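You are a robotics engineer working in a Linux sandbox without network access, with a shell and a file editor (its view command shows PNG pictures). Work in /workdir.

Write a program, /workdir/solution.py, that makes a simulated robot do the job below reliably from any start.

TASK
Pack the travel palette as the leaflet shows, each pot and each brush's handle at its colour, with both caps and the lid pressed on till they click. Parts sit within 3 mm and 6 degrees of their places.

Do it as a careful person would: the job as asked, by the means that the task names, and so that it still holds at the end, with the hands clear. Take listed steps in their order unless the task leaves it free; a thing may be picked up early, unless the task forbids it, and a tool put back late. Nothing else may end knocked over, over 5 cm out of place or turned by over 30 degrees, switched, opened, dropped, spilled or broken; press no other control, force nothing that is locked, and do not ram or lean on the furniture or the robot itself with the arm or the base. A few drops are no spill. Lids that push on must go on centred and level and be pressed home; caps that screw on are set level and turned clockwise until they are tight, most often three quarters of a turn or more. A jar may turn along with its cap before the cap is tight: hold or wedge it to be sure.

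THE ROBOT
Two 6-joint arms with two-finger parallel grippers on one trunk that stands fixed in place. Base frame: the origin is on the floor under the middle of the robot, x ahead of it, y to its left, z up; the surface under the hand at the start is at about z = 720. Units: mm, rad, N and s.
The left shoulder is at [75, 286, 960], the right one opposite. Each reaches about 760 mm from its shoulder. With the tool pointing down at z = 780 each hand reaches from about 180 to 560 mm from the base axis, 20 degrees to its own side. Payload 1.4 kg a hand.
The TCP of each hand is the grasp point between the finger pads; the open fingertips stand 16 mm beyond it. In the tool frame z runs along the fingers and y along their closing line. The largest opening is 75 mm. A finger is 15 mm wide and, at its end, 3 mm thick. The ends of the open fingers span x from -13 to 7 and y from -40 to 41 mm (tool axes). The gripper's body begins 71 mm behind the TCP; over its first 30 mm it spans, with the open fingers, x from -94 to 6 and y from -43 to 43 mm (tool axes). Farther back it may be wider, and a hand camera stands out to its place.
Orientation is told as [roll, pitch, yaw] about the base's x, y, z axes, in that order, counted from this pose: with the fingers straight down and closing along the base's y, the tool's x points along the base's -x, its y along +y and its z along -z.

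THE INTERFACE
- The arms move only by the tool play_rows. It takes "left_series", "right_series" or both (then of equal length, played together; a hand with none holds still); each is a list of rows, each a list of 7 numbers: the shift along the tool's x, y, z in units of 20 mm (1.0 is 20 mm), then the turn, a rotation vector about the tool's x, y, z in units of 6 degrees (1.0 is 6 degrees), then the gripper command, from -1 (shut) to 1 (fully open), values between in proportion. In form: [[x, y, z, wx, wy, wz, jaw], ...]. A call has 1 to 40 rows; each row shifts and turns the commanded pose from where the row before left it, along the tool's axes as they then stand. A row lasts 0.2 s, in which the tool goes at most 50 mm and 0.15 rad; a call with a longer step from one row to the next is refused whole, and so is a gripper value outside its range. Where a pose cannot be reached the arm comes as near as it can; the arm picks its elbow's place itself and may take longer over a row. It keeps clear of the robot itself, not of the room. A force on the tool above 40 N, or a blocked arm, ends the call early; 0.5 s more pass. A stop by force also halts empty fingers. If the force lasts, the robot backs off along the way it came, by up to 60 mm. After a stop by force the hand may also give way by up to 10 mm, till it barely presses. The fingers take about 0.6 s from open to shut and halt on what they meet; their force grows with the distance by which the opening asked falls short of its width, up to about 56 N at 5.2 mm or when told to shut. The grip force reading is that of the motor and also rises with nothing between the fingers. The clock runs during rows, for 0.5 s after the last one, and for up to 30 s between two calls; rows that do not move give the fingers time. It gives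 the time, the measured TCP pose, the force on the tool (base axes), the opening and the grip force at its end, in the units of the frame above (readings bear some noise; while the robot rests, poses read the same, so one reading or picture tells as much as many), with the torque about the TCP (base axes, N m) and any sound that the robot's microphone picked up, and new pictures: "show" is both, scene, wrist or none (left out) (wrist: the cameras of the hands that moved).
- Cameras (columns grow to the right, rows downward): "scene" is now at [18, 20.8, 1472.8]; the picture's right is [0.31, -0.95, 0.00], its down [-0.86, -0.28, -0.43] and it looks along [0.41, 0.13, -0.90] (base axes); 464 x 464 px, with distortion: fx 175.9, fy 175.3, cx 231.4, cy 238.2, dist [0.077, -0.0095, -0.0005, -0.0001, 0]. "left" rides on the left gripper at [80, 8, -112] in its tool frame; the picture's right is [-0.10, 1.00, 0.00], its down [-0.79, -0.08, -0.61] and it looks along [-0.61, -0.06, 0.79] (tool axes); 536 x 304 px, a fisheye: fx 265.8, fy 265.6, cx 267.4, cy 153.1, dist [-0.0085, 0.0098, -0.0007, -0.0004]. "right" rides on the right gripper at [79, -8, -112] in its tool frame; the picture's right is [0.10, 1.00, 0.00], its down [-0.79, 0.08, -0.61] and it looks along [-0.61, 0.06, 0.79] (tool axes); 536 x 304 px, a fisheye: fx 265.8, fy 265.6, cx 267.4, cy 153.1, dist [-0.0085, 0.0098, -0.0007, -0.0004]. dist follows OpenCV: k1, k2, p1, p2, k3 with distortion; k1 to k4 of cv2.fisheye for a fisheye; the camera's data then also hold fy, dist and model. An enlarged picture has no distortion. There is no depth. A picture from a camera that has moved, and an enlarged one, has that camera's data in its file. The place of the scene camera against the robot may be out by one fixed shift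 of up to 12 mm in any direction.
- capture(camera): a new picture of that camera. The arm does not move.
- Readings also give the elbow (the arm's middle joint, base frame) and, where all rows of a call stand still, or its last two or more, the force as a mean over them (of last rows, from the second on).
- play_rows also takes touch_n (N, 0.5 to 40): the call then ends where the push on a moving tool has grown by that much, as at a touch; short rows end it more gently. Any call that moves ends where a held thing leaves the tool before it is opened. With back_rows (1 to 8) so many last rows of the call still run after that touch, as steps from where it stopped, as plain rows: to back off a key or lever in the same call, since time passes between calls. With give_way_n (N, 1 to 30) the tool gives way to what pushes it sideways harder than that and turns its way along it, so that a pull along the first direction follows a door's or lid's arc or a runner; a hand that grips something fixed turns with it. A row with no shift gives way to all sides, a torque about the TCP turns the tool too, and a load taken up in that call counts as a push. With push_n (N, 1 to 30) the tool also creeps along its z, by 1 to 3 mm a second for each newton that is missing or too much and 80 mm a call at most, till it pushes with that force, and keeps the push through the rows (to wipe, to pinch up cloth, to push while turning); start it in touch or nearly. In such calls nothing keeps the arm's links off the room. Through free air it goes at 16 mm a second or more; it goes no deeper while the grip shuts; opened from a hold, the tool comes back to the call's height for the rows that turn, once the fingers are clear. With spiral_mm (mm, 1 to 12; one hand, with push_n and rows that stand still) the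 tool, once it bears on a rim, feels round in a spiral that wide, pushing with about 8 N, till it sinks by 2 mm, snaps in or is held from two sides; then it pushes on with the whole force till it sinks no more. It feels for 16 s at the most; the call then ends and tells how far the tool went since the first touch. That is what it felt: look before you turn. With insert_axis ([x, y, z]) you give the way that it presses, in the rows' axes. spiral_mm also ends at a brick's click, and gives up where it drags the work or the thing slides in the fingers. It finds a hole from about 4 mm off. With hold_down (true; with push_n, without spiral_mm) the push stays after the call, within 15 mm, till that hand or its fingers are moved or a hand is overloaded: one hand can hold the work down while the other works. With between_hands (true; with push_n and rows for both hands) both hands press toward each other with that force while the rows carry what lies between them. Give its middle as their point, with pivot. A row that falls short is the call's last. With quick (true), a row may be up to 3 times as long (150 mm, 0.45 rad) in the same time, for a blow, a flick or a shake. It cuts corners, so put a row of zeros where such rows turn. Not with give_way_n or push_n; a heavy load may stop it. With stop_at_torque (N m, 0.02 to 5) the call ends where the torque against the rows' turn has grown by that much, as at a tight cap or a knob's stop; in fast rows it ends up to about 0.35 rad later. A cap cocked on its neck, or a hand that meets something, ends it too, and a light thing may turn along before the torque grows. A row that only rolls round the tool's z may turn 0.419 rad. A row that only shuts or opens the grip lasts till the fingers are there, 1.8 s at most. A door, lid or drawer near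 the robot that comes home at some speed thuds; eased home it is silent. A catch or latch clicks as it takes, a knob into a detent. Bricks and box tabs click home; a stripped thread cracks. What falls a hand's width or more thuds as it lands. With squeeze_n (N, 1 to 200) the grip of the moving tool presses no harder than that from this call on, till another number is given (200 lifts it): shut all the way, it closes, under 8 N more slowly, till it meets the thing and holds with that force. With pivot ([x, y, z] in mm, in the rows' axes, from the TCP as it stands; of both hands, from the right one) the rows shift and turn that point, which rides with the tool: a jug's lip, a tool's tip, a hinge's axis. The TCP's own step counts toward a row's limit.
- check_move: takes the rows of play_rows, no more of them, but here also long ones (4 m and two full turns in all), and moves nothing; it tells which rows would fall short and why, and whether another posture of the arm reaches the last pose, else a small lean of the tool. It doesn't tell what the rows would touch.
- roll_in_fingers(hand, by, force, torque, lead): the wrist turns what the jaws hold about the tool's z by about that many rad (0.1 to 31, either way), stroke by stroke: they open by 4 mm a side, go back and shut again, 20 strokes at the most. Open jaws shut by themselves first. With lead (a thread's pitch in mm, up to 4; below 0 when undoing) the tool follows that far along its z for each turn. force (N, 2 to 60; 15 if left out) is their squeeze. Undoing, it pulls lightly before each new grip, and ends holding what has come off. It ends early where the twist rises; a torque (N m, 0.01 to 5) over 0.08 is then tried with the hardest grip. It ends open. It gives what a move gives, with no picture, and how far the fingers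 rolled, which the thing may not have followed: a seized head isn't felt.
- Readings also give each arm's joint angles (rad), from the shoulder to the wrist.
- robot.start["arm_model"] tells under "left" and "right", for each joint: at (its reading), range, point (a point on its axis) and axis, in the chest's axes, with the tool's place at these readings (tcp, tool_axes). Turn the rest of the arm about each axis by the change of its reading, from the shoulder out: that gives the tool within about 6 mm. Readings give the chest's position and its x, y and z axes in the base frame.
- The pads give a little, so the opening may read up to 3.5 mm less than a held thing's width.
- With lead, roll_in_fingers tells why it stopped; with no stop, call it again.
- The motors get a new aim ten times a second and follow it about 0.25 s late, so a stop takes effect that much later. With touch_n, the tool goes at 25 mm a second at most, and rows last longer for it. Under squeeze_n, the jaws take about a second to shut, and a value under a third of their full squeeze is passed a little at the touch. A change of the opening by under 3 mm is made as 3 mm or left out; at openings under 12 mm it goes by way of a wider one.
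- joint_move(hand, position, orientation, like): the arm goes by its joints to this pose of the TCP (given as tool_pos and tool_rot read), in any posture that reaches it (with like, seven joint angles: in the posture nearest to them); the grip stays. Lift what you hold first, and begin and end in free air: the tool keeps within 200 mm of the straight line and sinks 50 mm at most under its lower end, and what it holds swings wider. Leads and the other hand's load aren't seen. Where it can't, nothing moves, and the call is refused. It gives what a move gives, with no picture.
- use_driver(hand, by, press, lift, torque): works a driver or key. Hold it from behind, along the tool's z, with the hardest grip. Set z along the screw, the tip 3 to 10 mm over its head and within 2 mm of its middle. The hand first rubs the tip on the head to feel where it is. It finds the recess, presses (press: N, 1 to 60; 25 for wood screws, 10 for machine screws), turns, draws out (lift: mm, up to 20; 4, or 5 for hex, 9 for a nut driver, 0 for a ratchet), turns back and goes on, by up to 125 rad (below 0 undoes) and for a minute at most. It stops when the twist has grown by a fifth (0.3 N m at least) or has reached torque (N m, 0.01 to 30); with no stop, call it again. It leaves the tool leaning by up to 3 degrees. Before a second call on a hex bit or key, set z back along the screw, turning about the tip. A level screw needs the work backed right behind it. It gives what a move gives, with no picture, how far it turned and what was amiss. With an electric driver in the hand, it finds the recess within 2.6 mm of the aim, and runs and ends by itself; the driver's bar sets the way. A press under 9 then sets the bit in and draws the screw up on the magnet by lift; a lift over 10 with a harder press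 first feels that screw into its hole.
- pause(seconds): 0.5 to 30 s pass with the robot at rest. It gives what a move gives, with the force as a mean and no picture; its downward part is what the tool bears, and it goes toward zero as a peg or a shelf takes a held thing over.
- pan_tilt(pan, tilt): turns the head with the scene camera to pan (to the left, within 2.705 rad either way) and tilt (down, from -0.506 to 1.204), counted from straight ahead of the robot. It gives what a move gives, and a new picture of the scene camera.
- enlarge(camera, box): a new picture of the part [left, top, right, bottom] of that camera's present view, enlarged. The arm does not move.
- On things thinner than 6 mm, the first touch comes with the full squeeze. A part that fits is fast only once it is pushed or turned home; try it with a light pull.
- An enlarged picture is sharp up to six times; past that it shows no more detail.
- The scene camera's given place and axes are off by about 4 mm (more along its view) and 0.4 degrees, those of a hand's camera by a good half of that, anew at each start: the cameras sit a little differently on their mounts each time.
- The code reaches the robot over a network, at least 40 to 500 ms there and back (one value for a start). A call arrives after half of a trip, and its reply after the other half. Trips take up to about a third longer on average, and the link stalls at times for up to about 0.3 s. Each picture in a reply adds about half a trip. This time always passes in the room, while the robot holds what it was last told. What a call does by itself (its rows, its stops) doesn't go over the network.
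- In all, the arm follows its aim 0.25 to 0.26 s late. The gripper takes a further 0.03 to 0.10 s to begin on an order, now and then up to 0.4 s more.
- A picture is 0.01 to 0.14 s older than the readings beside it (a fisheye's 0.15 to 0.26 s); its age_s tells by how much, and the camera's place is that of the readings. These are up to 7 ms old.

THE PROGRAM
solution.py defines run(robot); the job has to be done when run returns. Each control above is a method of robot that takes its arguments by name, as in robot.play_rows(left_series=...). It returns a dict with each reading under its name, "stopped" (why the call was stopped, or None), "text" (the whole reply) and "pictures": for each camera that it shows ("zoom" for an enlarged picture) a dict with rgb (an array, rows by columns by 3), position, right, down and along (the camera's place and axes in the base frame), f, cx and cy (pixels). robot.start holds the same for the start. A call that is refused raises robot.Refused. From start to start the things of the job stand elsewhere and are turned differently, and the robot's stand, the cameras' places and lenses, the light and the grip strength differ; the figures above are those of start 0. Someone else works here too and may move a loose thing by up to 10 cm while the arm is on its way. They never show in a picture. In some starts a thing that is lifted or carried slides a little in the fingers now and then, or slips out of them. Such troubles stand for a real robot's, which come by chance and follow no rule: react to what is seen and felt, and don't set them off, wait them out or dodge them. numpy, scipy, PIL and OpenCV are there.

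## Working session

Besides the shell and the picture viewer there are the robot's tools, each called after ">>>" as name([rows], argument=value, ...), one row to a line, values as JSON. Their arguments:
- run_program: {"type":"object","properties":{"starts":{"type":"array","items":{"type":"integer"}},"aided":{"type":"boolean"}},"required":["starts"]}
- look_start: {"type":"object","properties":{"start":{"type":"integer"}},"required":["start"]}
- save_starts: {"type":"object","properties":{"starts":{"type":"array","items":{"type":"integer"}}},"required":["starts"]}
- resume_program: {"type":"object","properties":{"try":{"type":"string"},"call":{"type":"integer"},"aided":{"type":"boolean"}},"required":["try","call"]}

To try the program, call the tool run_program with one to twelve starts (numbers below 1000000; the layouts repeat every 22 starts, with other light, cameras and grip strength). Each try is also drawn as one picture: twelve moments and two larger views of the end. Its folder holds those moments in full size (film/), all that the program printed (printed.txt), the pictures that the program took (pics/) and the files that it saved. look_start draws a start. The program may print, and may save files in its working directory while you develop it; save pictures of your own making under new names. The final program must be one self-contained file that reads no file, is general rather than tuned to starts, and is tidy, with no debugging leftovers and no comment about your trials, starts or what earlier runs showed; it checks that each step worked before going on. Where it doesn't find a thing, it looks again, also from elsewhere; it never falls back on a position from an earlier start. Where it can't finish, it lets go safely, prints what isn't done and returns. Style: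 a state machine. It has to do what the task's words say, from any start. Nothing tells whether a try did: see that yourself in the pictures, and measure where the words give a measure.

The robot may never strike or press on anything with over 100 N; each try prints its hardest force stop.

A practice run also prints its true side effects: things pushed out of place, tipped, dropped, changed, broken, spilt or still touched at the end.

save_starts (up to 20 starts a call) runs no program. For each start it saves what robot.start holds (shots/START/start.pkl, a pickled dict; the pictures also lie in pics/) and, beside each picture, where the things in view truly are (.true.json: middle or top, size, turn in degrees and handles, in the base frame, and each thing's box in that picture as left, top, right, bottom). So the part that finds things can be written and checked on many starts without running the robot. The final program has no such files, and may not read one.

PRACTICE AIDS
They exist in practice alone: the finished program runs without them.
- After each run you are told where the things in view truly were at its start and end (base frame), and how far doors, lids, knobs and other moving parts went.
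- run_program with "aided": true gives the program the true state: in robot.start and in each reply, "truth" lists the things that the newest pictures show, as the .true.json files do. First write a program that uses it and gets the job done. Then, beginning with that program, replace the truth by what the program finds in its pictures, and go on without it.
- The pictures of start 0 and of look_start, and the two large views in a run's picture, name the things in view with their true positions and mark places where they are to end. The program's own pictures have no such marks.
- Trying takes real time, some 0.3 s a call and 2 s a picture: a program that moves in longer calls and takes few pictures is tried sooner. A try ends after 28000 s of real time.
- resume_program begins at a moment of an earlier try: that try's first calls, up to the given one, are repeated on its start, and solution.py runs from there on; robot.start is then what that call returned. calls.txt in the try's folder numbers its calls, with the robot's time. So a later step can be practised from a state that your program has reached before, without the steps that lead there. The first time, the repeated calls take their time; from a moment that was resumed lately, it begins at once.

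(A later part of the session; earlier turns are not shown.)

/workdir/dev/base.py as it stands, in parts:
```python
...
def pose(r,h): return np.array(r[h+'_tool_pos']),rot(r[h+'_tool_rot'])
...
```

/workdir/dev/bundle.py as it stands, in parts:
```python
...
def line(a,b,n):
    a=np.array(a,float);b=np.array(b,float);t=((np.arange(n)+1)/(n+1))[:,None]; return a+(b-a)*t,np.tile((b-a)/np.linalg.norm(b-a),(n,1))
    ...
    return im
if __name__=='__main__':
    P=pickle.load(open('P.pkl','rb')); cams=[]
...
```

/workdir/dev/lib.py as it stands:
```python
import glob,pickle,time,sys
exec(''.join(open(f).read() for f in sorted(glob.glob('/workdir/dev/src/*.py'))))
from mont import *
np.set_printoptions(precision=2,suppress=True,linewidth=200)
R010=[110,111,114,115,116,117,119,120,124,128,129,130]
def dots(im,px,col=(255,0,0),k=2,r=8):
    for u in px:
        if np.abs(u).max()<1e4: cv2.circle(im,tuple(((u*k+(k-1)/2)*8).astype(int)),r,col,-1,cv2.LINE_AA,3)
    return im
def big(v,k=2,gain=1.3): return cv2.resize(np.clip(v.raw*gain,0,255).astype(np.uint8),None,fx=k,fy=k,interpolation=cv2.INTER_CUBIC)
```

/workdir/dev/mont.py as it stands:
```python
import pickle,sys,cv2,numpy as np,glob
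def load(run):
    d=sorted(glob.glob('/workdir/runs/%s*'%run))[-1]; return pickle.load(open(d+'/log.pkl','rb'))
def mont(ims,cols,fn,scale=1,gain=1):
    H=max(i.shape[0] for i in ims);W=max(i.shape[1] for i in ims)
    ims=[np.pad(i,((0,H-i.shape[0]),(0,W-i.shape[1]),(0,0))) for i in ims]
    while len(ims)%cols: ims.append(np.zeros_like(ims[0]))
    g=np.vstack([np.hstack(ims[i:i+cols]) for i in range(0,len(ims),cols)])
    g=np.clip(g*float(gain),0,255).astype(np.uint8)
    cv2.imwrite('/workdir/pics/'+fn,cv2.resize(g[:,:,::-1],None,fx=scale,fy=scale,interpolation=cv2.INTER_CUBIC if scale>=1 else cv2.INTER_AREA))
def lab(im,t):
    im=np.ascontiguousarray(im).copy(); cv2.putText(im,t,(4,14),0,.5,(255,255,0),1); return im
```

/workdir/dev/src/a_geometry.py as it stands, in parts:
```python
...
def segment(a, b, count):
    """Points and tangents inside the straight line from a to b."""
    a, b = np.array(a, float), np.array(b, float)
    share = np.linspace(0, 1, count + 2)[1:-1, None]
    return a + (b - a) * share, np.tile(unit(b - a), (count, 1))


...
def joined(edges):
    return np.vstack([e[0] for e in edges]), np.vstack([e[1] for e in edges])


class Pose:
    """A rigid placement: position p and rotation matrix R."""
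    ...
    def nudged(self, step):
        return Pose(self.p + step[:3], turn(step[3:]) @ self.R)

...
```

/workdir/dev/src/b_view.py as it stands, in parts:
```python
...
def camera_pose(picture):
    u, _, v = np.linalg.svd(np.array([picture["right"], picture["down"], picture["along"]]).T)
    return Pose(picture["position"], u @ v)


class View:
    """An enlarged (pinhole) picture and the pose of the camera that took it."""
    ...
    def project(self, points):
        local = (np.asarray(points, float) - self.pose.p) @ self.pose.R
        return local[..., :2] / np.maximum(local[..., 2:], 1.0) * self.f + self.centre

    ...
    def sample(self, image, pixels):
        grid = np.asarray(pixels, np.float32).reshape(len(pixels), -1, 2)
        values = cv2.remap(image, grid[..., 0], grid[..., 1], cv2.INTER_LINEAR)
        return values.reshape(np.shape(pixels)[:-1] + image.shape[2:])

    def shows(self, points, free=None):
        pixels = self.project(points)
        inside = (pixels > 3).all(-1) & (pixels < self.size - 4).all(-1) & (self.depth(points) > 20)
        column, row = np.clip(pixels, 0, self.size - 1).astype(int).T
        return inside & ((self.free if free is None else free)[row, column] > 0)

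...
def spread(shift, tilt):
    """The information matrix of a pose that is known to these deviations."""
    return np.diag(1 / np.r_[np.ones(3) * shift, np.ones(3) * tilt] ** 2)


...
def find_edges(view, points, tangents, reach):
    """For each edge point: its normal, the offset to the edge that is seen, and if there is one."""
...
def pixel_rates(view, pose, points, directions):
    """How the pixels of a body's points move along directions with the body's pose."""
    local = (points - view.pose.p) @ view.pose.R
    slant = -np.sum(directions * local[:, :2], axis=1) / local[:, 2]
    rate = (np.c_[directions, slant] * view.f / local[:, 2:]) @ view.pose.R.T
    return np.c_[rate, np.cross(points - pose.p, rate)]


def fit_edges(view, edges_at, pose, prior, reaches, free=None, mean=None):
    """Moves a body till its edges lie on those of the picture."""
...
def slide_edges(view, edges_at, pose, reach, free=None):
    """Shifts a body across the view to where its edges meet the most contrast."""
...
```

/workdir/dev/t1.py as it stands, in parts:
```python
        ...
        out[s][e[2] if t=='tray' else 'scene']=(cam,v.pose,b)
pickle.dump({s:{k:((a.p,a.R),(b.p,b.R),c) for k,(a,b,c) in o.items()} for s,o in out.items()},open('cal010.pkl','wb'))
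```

```bash
cd /workdir/dev; cat > t2.py <<'E'
from lib import *
st,L=load('009_start5')
print([(t,{k:(round(v['f'])) for k,v in r['pictures'].items()}) for t,r,e in L])
def tool(r,h): return Pose(r[h+'_tool_pos'],Rotation.from_euler('xyz',r[h+'_tool_rot']).as_matrix()@TOOL_DOWN)
ims=[]
S=[]
st,L=load('010_start116'); S.append((L[-3][1],L[-3][2][0],'left')); S.append((L[4][1],L[4][2][0],'right'))
st,L=load('006_start2'); D={t:r for t,r,e in L}; S.append((D['half_z0'],D['half'],'right')); S.append((D['shut_z0'],D['shut'],'right'))
for z,r,h in S:
    p=z['pictures']['zoom']; v=View(p,tool(r,h).inv@camera_pose(p)); w=r[h+'_opening']/2; im=big(v,gain=2.5); print(w*2,v.pose.p)
    for s in(1,-1):
        for zz,x0,th in((16,-5,3),(0,-20,7),(-25,-50,15),(-55,-94,30)):
            P=np.array([(x0,s*w,zz),(6,s*w,zz),(6,s*(w+th),zz)]); cv2.polylines(im,[(v.project(P)*2).astype(np.int32)],False,(255,255,0),1,cv2.LINE_AA)
    ims.append(im[400:])
mont(ims,2,'m.png',scale=.75)
E
python3 t2.py
```

```text
[('side', {'zoom': 637}), ('sidetip', {'zoom': 1394}), ('front', {'zoom': 1426}), ('frontshut', {'zoom': 1408}), ('own1', {'zoom': 327}), ('own0', {'zoom': 327}), ('own-0.5', {'zoom': 327}), ('own-0.72', {'zoom': 327}), ('own-1', {'zoom': 327})]
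75.1 [  78.77    7.95 -110.84]
75.1 [  78.23   -7.96 -112.05]Traceback (most recent call last):
  File "/workdir/dev/t2.py", line 10, in <module>
    p=z['pictures']['zoom']; v=View(p,tool(r,h).inv@camera_pose(p)); w=r[h+'_opening']/2; im=big(v,gain=2.5); print(w*2,v.pose.p)
                                      ~~~~^^^^^
  File "/workdir/dev/t2.py", line 4, in tool
    def tool(r,h): return Pose(r[h+'_tool_pos'],Rotation.from_euler('xyz',r[h+'_tool_rot']).as_matrix()@TOOL_DOWN)
                               ~^^^^^^^^^^^^^^^
KeyError: 'right_tool_pos'
```

View /workdir/pics/m.png

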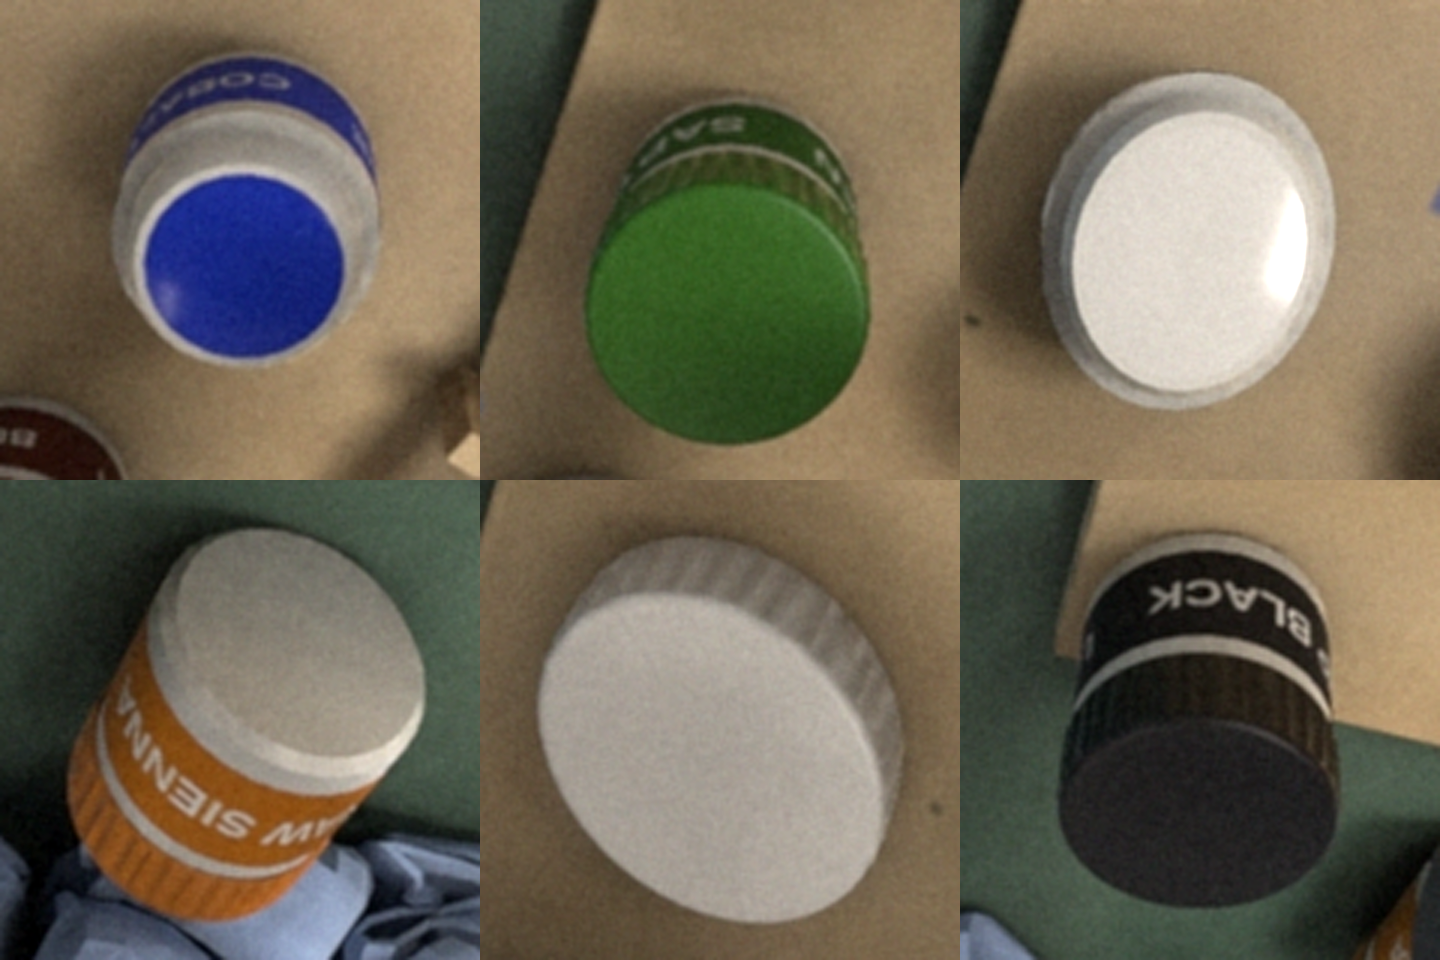

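```bash
cd /workdir/dev; cat >> lib.py <<'E'
def tool(r,h): return Pose(r[h+'_tool_pos'],Rotation.from_euler('xyz',r[h+'_tool_rot']).as_matrix()@TOOL_DOWN)
E
cat > t2.py <<'E'
from lib import *
ims=[]
S=[]
st,L=load('010_start116'); S.append((L[-3][1],L[-3][2][0],'left')); S.append((L[4][1],L[4][2][0],'right'))
for z,r,h in S:
    p=z['pictures']['zoom']; v=View(p,tool(r,h).inv@camera_pose(p)); w=r[h+'_opening']/2; im=big(v,gain=2.5)
    for s in(1,-1):
        for zz,x0,th in((16,-5,3),(0,-20,7),(-25,-50,15),(-55,-94,30)):
            P=np.array([(x0,s*w,zz),(6,s*w,zz),(6,s*(w+th),zz)]); cv2.polylines(im,[(v.project(P)*2).astype(np.int32)],False,(255,255,0),1,cv2.LINE_AA)
    ims.append(cv2.resize(im[400:],None,fx=.75,fy=.75,interpolation=cv2.INTER_AREA))
st,L=load('009_start5')
D={t:np.clip(r['pictures']['zoom']['rgb']*1.8,0,255).astype(np.uint8) for t,r,e in L}
ims+=[np.hstack([D['side'][:500,60:460],D['sidetip'][:500,60:460]]),np.hstack([D['front'][:500,60:460],D['frontshut'][:500,60:460]])]
mont(ims,2,'m.png')
E
python3 t2.py; cat e4.py
```

```text
def run(robot):
    L=Arm(robot,'left'); Rr=Arm(robot,'right')
    Rr.go([350,-200,950],orient(0,0)); L.go([330,170,1040],orient(-90,50))
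    def shot(tag,X,hw):
        c=robot.capture(camera='left')['pictures']['left']; p,R=pose(Rr.r,'right'); d=p+R@X-c['position']; v=np.array([d@c['right'],d@c['down'],d@c['along']])
        u,w=cv2.fisheye.projectPoints(v[None,None],np.zeros(3),np.zeros(3),np.array([[c['f'],0,c['cx']],[0,c['fy'],c['cy']],[0,0,1]]),c['dist'])[0].ravel(); hw=hw*c['f']/np.linalg.norm(v)
        keep(tag,robot.enlarge(camera='left',box=[int(u-hw),int(max(0,w-hw)),int(u+hw),int(w+hw)]),slim(Rr.r))
    Rr.go([310,-20,900],orient(0,0),jaw=-1); shot('side',[0,0,-70],120)
    Rr.go([310,20,1000],orient(0,0)); shot('sidetip',[-20,0,-25],55)
    Rr.go([320,10,1000],orient(90,0),jaw=0);  shot('front',[0,0,-25],55)
    Rr.go([320,10,1000],orient(90,0),jaw=-1);  shot('frontshut',[0,0,-25],55)
    Rr.go([320,-100,900],orient(0,0),jaw=1)
    for j in(1,0,-.5,-.72,-1):
        Rr.go([340,-150,800],orient(0,0),jaw=j,extra=3); keep('own%g'%j,robot.enlarge(camera='right',box=[100,20,436,200]),slim(Rr.r)); print(j,Rr.r['right_opening'])
    dump(robot)
```

View /workdir/pics/m.png

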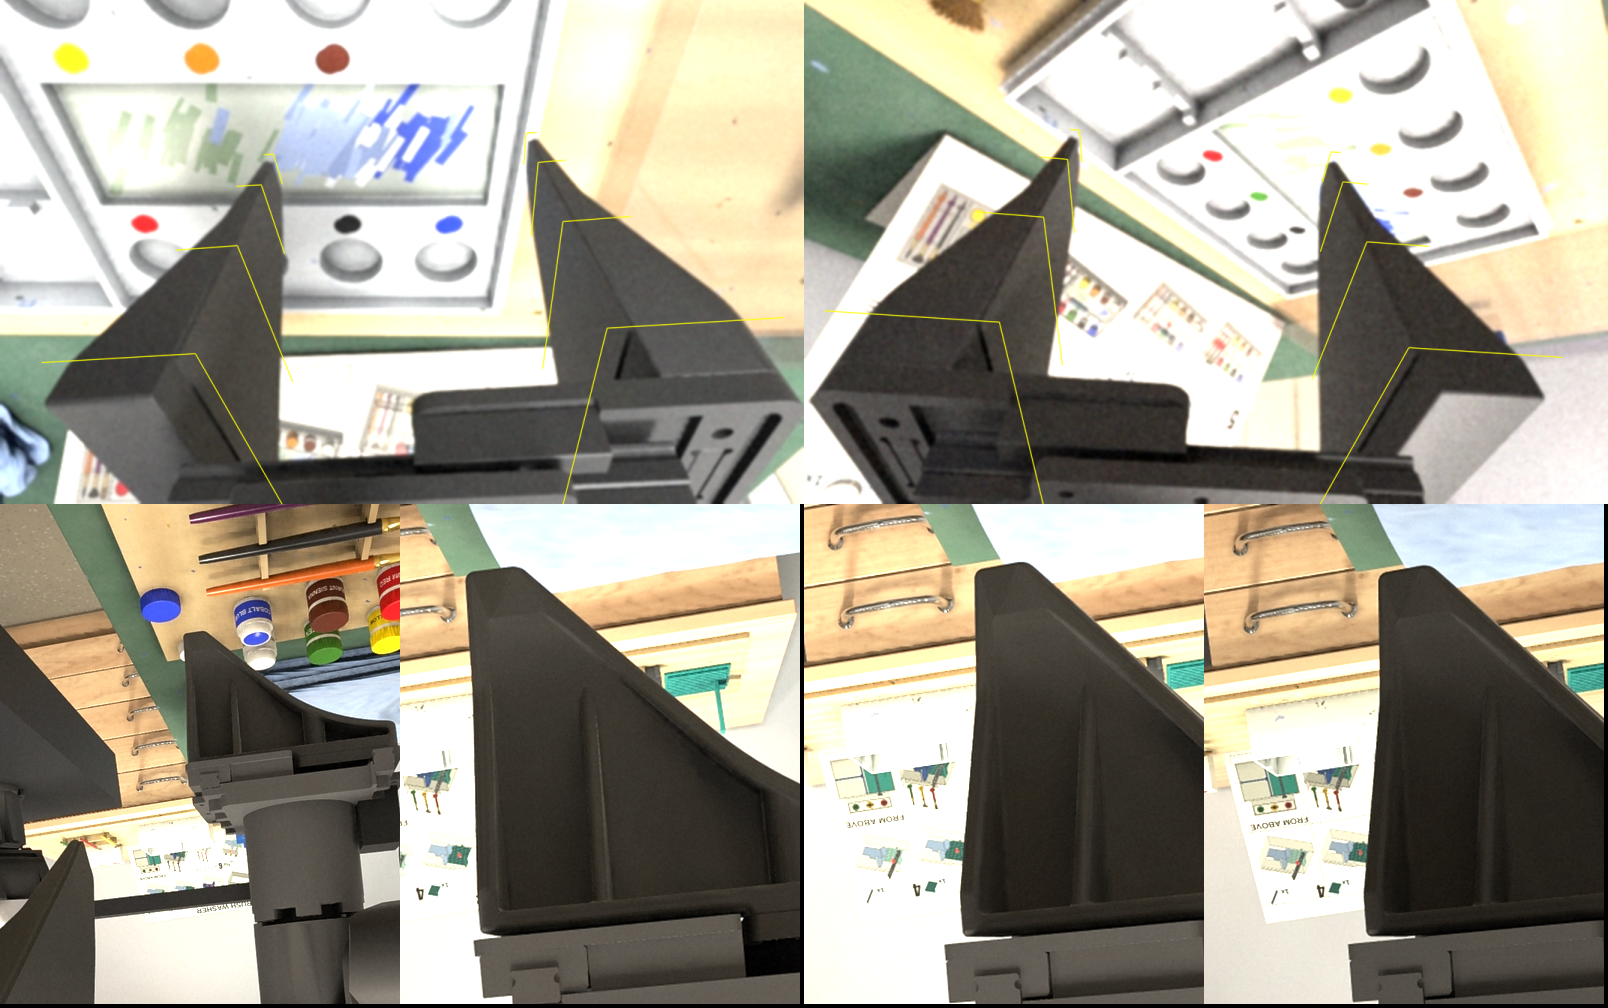

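```bash
cd /workdir/dev; cat > t3.py <<'E'
from lib import *
from scipy.optimize import least_squares
V=[]
for s in R010:
    st,L=load('010_start%d'%s)
    for h in('left','right'):
        for t,r,e in [x for x in L if x[0]=='tray' and x[2][2]==h]:
            p=r['pictures']['zoom']; V.append((s,h,View(p,tool(e[0],h).inv@camera_pose(p)),e[0][h+'_opening']/2))
zs=np.array([12,4,-4,-12,-25,-40,-54.]); zi=np.array([8,0,-10,-22.])
par=np.r_[[3,4.5,6.5,9,14,20,24],[-11,-19,-30,-45],14]
def model(par,w):
    E=[]
    for s in(1,-1):
        for i in range(len(zs)-1): E.append(segment((5,s*(w+par[i]),zs[i]),(5,s*(w+par[i+1]),zs[i+1]),4))
        for i in range(len(zi)-1): E.append(segment((par[7+i],s*w,zi[i]),(par[8+i],s*w,zi[i+1]),5))
        E.append(segment((5,s*(w+.6),par[11]),(5,s*(w+1.6),par[11]),3))
    return joined(E)
for it in range(5):
    H=np.eye(12)*.05;b=np.zeros(12);F=[]
    for s,h,v,w in V:
        P,T=model(par,w); e=lambda pose,eye:(pose(P),T@pose.R.T)
        g=slide_edges(v,e,Pose(),14); f=fit_edges(v,e,g,spread(3,.002),(6,4,2,2),mean=Pose()); F.append(f)
        ac,off,fo=find_edges(v,f.pose(P),T,3); ok=fo&v.shows(f.pose(P)); wt=ok/(1+off**2)
        A=pixel_rates(v,f.pose,f.pose(P),ac)[:,:3]; B=np.array([((v.project(f.pose(model(par+np.eye(12)[k]*.01,w)[0]))-v.project(f.pose(P)))*ac).sum(1)/.01 for k in range(12)]).T
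        M=np.c_[B,off]; S=np.linalg.solve((A.T*wt)@A+np.eye(3)*.5,(A.T*wt)@M-np.c_[np.zeros((3,12)),f.pose.p*-.0]); 
        r0=off+A@f.pose.p; M=np.c_[B,r0]; S=np.linalg.solve((A.T*wt)@A+np.eye(3)*.25,(A.T*wt)@M); Mp=M-A@S
        H+=(B.T*wt)@Mp[:,:-1]; b+=(B.T*wt)@Mp[:,-1]
    par=par+np.linalg.solve(H,b); print(par,np.mean([f.support for f in F]))
P=np.array([f.pose.p for f in F]); print(P.mean(0),P.std(0),np.abs(P).max(0),(P[::2]-P[1::2]).std(0)); print(np.array([f.support for f in F]))
print(P[::2].T)
E
python3 t3.py
```

```text
[  3.12   4.6    5.76   7.64  13.06  19.58  23.99 -12.02 -18.8  -24.64 -45.64  12.83] 0.5014880952380952
[  3.04   4.47   5.85   7.47  12.95  19.42  24.32 -13.03 -19.96 -25.43 -44.9   14.62] 0.7953869047619048
[  2.91   4.35   5.74   7.32  12.78  19.24  24.42 -13.22 -20.29 -25.63 -43.37  14.96] 0.8658234126984127
[  2.86   4.31   5.7    7.24  12.67  19.1   24.45 -13.02 -20.16 -25.62 -38.5   14.83] 0.8807043650793652
[  2.65   4.09   5.51   6.92  12.22  18.69  24.14 -12.61 -19.65 -25.87 -32.89  14.01] 0.9084821428571428
[ 0.86  0.24 -1.2 ] [1.76 1.21 1.97] [3.84 2.57 5.14] [0.19 0.2  0.18]
[0.87 0.92 0.88 0.9  0.93 0.88 0.88 0.9  0.93 0.92 0.92 0.92 0.88 0.92 0.92 0.92 0.93 0.9  0.88 0.89 0.93 0.93 0.9  0.88 0.94 0.93 0.93 0.89 0.89 0.89 0.94 0.89 0.94 0.92 0.92 0.88 0.92 0.92 0.9
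 0.92 0.9  0.92 0.92 0.9  0.93 0.92 0.89 0.88]
[[ 0.75 -1.39 -0.49 -0.14 -2.11  3.43  2.88  3.84  0.9  -0.92  2.94  2.29 -1.45 -1.08 -0.88  2.36  3.52  2.03  0.6   2.12  0.92 -1.49  1.02  1.36]
 [ 1.94 -0.76  2.3   0.57  1.64  0.41 -1.1   0.73  0.02 -1.03 -1.62 -0.58 -0.14 -2.29  0.64  1.76  0.51 -0.1   0.73  1.56 -1.25 -0.07  1.91  1.31]
 [ 0.39  2.25 -4.04 -2.34  1.61 -1.34 -3.09 -5.06 -1.86 -0.99  0.71 -1.26 -0.54 -0.07 -2.04 -4.73 -1.15 -4.02  0.56  0.25  1.69 -1.74 -1.23 -1.1 ]]
```

```bash
cd /workdir/dev; sed -i 's/zi=np.array(\[8,0,-10,-22.\])/zi=np.array([8,0,-6,-14.])/; s/\[-11,-19,-30,-45\],14\]/[-12,-19,-23,-28],13.5]/; s/range(5):/range(14):/; s/; print(par,np.mean(\[f.support for f in F\]))/\nprint(par,np.mean([f.support for f in F]))/; s/; print(np.array(\[f.support for f in F\]))//; s/^print(P\[::2\].T)//' t3.py; python3 t3.py
```

```text
[  2.74   4.15   5.59   6.97  12.32  18.74  24.26 -12.44 -19.32 -23.11 -28.38   5.09] 0.9144345238095237
[ 0.83  0.24 -0.3 ] [1.76 1.21 1.98] [3.78 2.57 4.07] [0.19 0.2  0.23]
```

```bash
cd /workdir/dev; sed -i '/s\*(w+.6)/d; s/segment((5,s/segment((5.8,s/; s/,(5,s\*(w+par\[i+1\])/,(5.8,s*(w+par[i+1])/; s/range(14):/range(10):/' t3.py; python3 t3.py
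```

```text
[  2.6    4.01   5.46   6.82  12.14  18.57  24.09 -11.89 -18.74 -22.53 -27.8   13.5 ] 0.9791666666666666
[ 0.2   0.24 -0.37] [1.76 1.21 1.98] [3.14 2.58 4.14] [0.19 0.19 0.2 ]
```

```bash
cd /workdir/dev; cat > t4.py <<'E'
from lib import *
def rect(v,T,x0,x1,y0,y1,z,k):
    g=np.stack(np.meshgrid(np.arange(x0,x1,1/k),np.arange(y1,y0,-1/k),[z]),-1)[:,:,0]; im=np.clip(v.sample(v.raw,v.project(T(g)))*1.5,0,255).astype(np.uint8)
    for x in range(int(np.ceil(x0/20)*20),x1,20): cv2.line(im,(int((x-x0)*k),0),(int((x-x0)*k),12),(0,0,255)); cv2.putText(im,str(x),(int((x-x0)*k)+2,24),0,.45,(0,0,255))
    for y in range(int(np.ceil(y0/20)*20),y1,20): cv2.line(im,(0,int((y1-y)*k)),(12,int((y1-y)*k)),(0,0,255)); cv2.putText(im,str(y),(14,int((y1-y)*k)+4),0,.45,(0,0,255))
    return im
if __name__=='__main__':
    ims=[]
    for s in(115,129):
        st,L=load('010_start%d'%s); t,r,e=L[2]; p=r['pictures']['zoom']; T=Pose(e[1]+[0,0,729]); c=pickle.load(open('cal010.pkl','rb'))[s]['scene']
        v=View(p,Pose(*c[0])); ims.append(rect(v,T,-120,120,-315,-175,19.5,3.3))
    for s in(116,115):
        st,L=load('010_start%d'%s); t,r,e=[x for x in L if 'brush' in x[0]][-1]; p=r['pictures']['zoom']; T=Pose(e[1]+[0,0,729]); c=pickle.load(open('cal010.pkl','rb'))[s]['right']
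        v=View(p,camera_pose(p).nudged(Pose(*c[0])-Pose(*c[1]))); ims.append(rect(v,T,-120,120,-315,-175,19.5,3.3))
    mont(ims,2,'m.png')
E
python3 t4.py
```

```text
(no output)
```

View /workdir/pics/m.png

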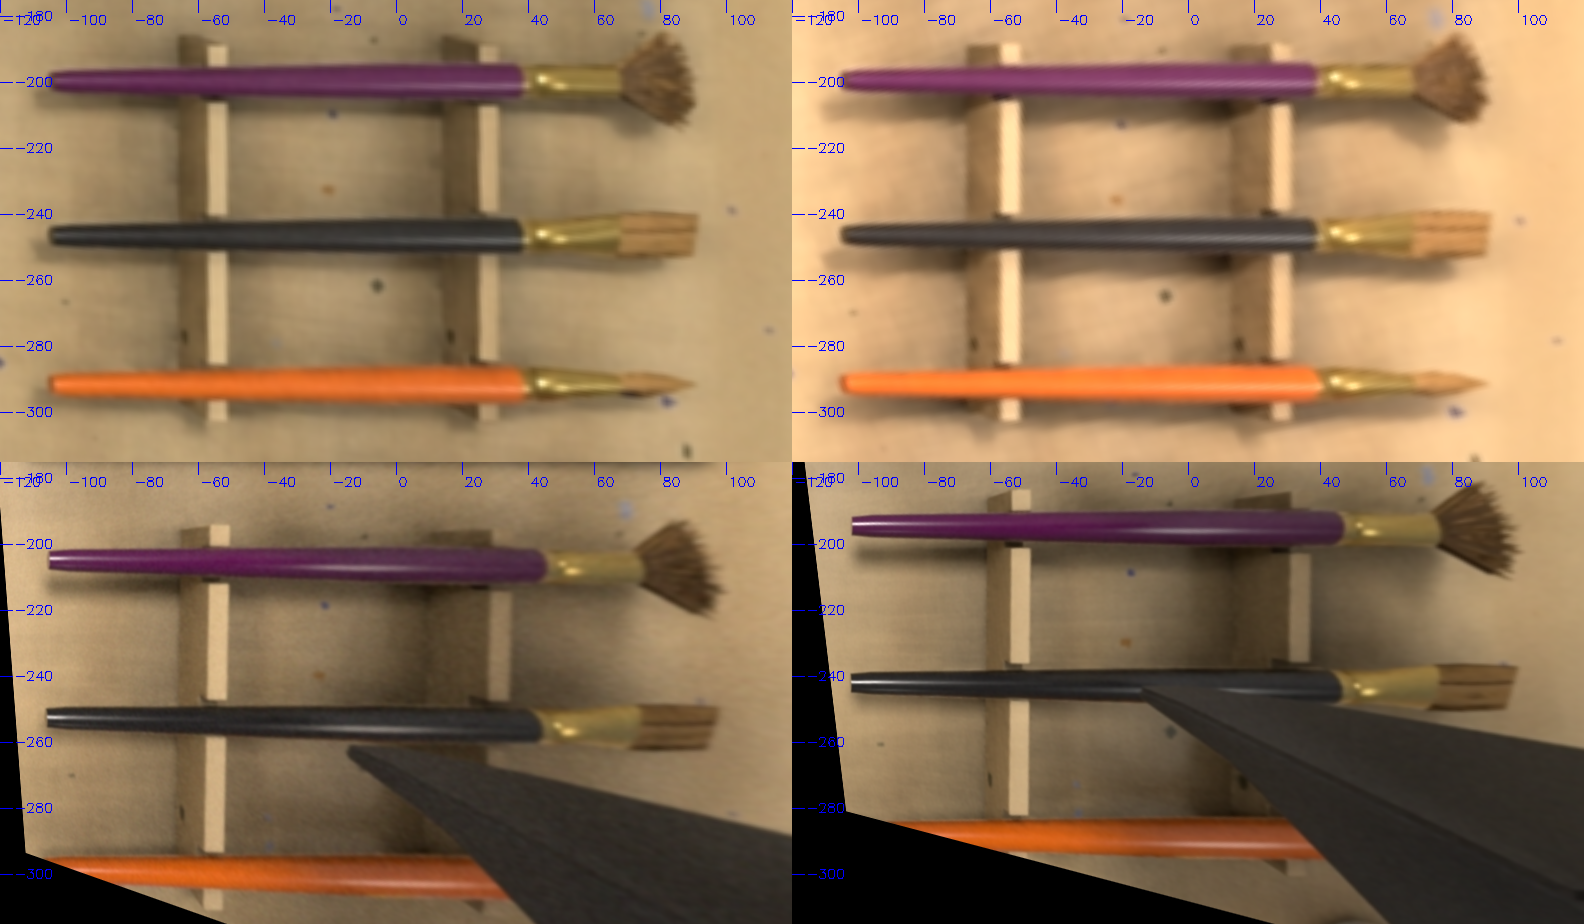

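```bash
cd /workdir/dev
cat > t5.py <<'E'
from t4 import *
ims=[]
for s,k in((115,0),(129,0),(116,1),(124,1)):
    st,L=load('010_start%d'%s); t,r,e=L[3] if k==0 else L[-2]; p=r['pictures']['zoom']; T=Pose(e[1]+[0,315,729]); c=pickle.load(open('cal010.pkl','rb'))[s]['scene' if k==0 else 'left']
    v=View(p,camera_pose(p).nudged(Pose(*c[0])-Pose(*c[1]))); print(v.pose.p-T.p,L[-1][1]['travel palette lid']['centre']-T.p)
    ims.append(rect(v,T,-180,180,-130,130,0,2.2) if k==0 else rect(v,T,-66,66,-30,30,48,6))
st,L=load('006_start2'); D={t:np.clip(r['pictures']['zoom']['rgb']*1.5,0,255).astype(np.uint8) for t,r,e in L if 'zoom' in r['pictures']}
mont([np.vstack([ims[0],ims[2]]),np.vstack([ims[1],ims[3]]),np.hstack([D['lid_z0'],D['lid_z1'][:,140:396]]),np.hstack([D['lid2_z0'],D['lid2_z1'][:,140:396]])],2,'m.png')
im=cv2.imread('/workdir/pics/m.png'); cv2.imwrite('/workdir/pics/m.png',im[:932+536])
E
python3 t5.py
```

```text
[-390.11 -388.    750.65] [ 0.  0. 24.]
[-440.29 -516.09  750.11] [ 0.  0. 24.]
[-76.84   5.73 204.31] [ 0.  0. 24.]
[-78.7    4.02 204.64] [ 0.  0. 24.]
```

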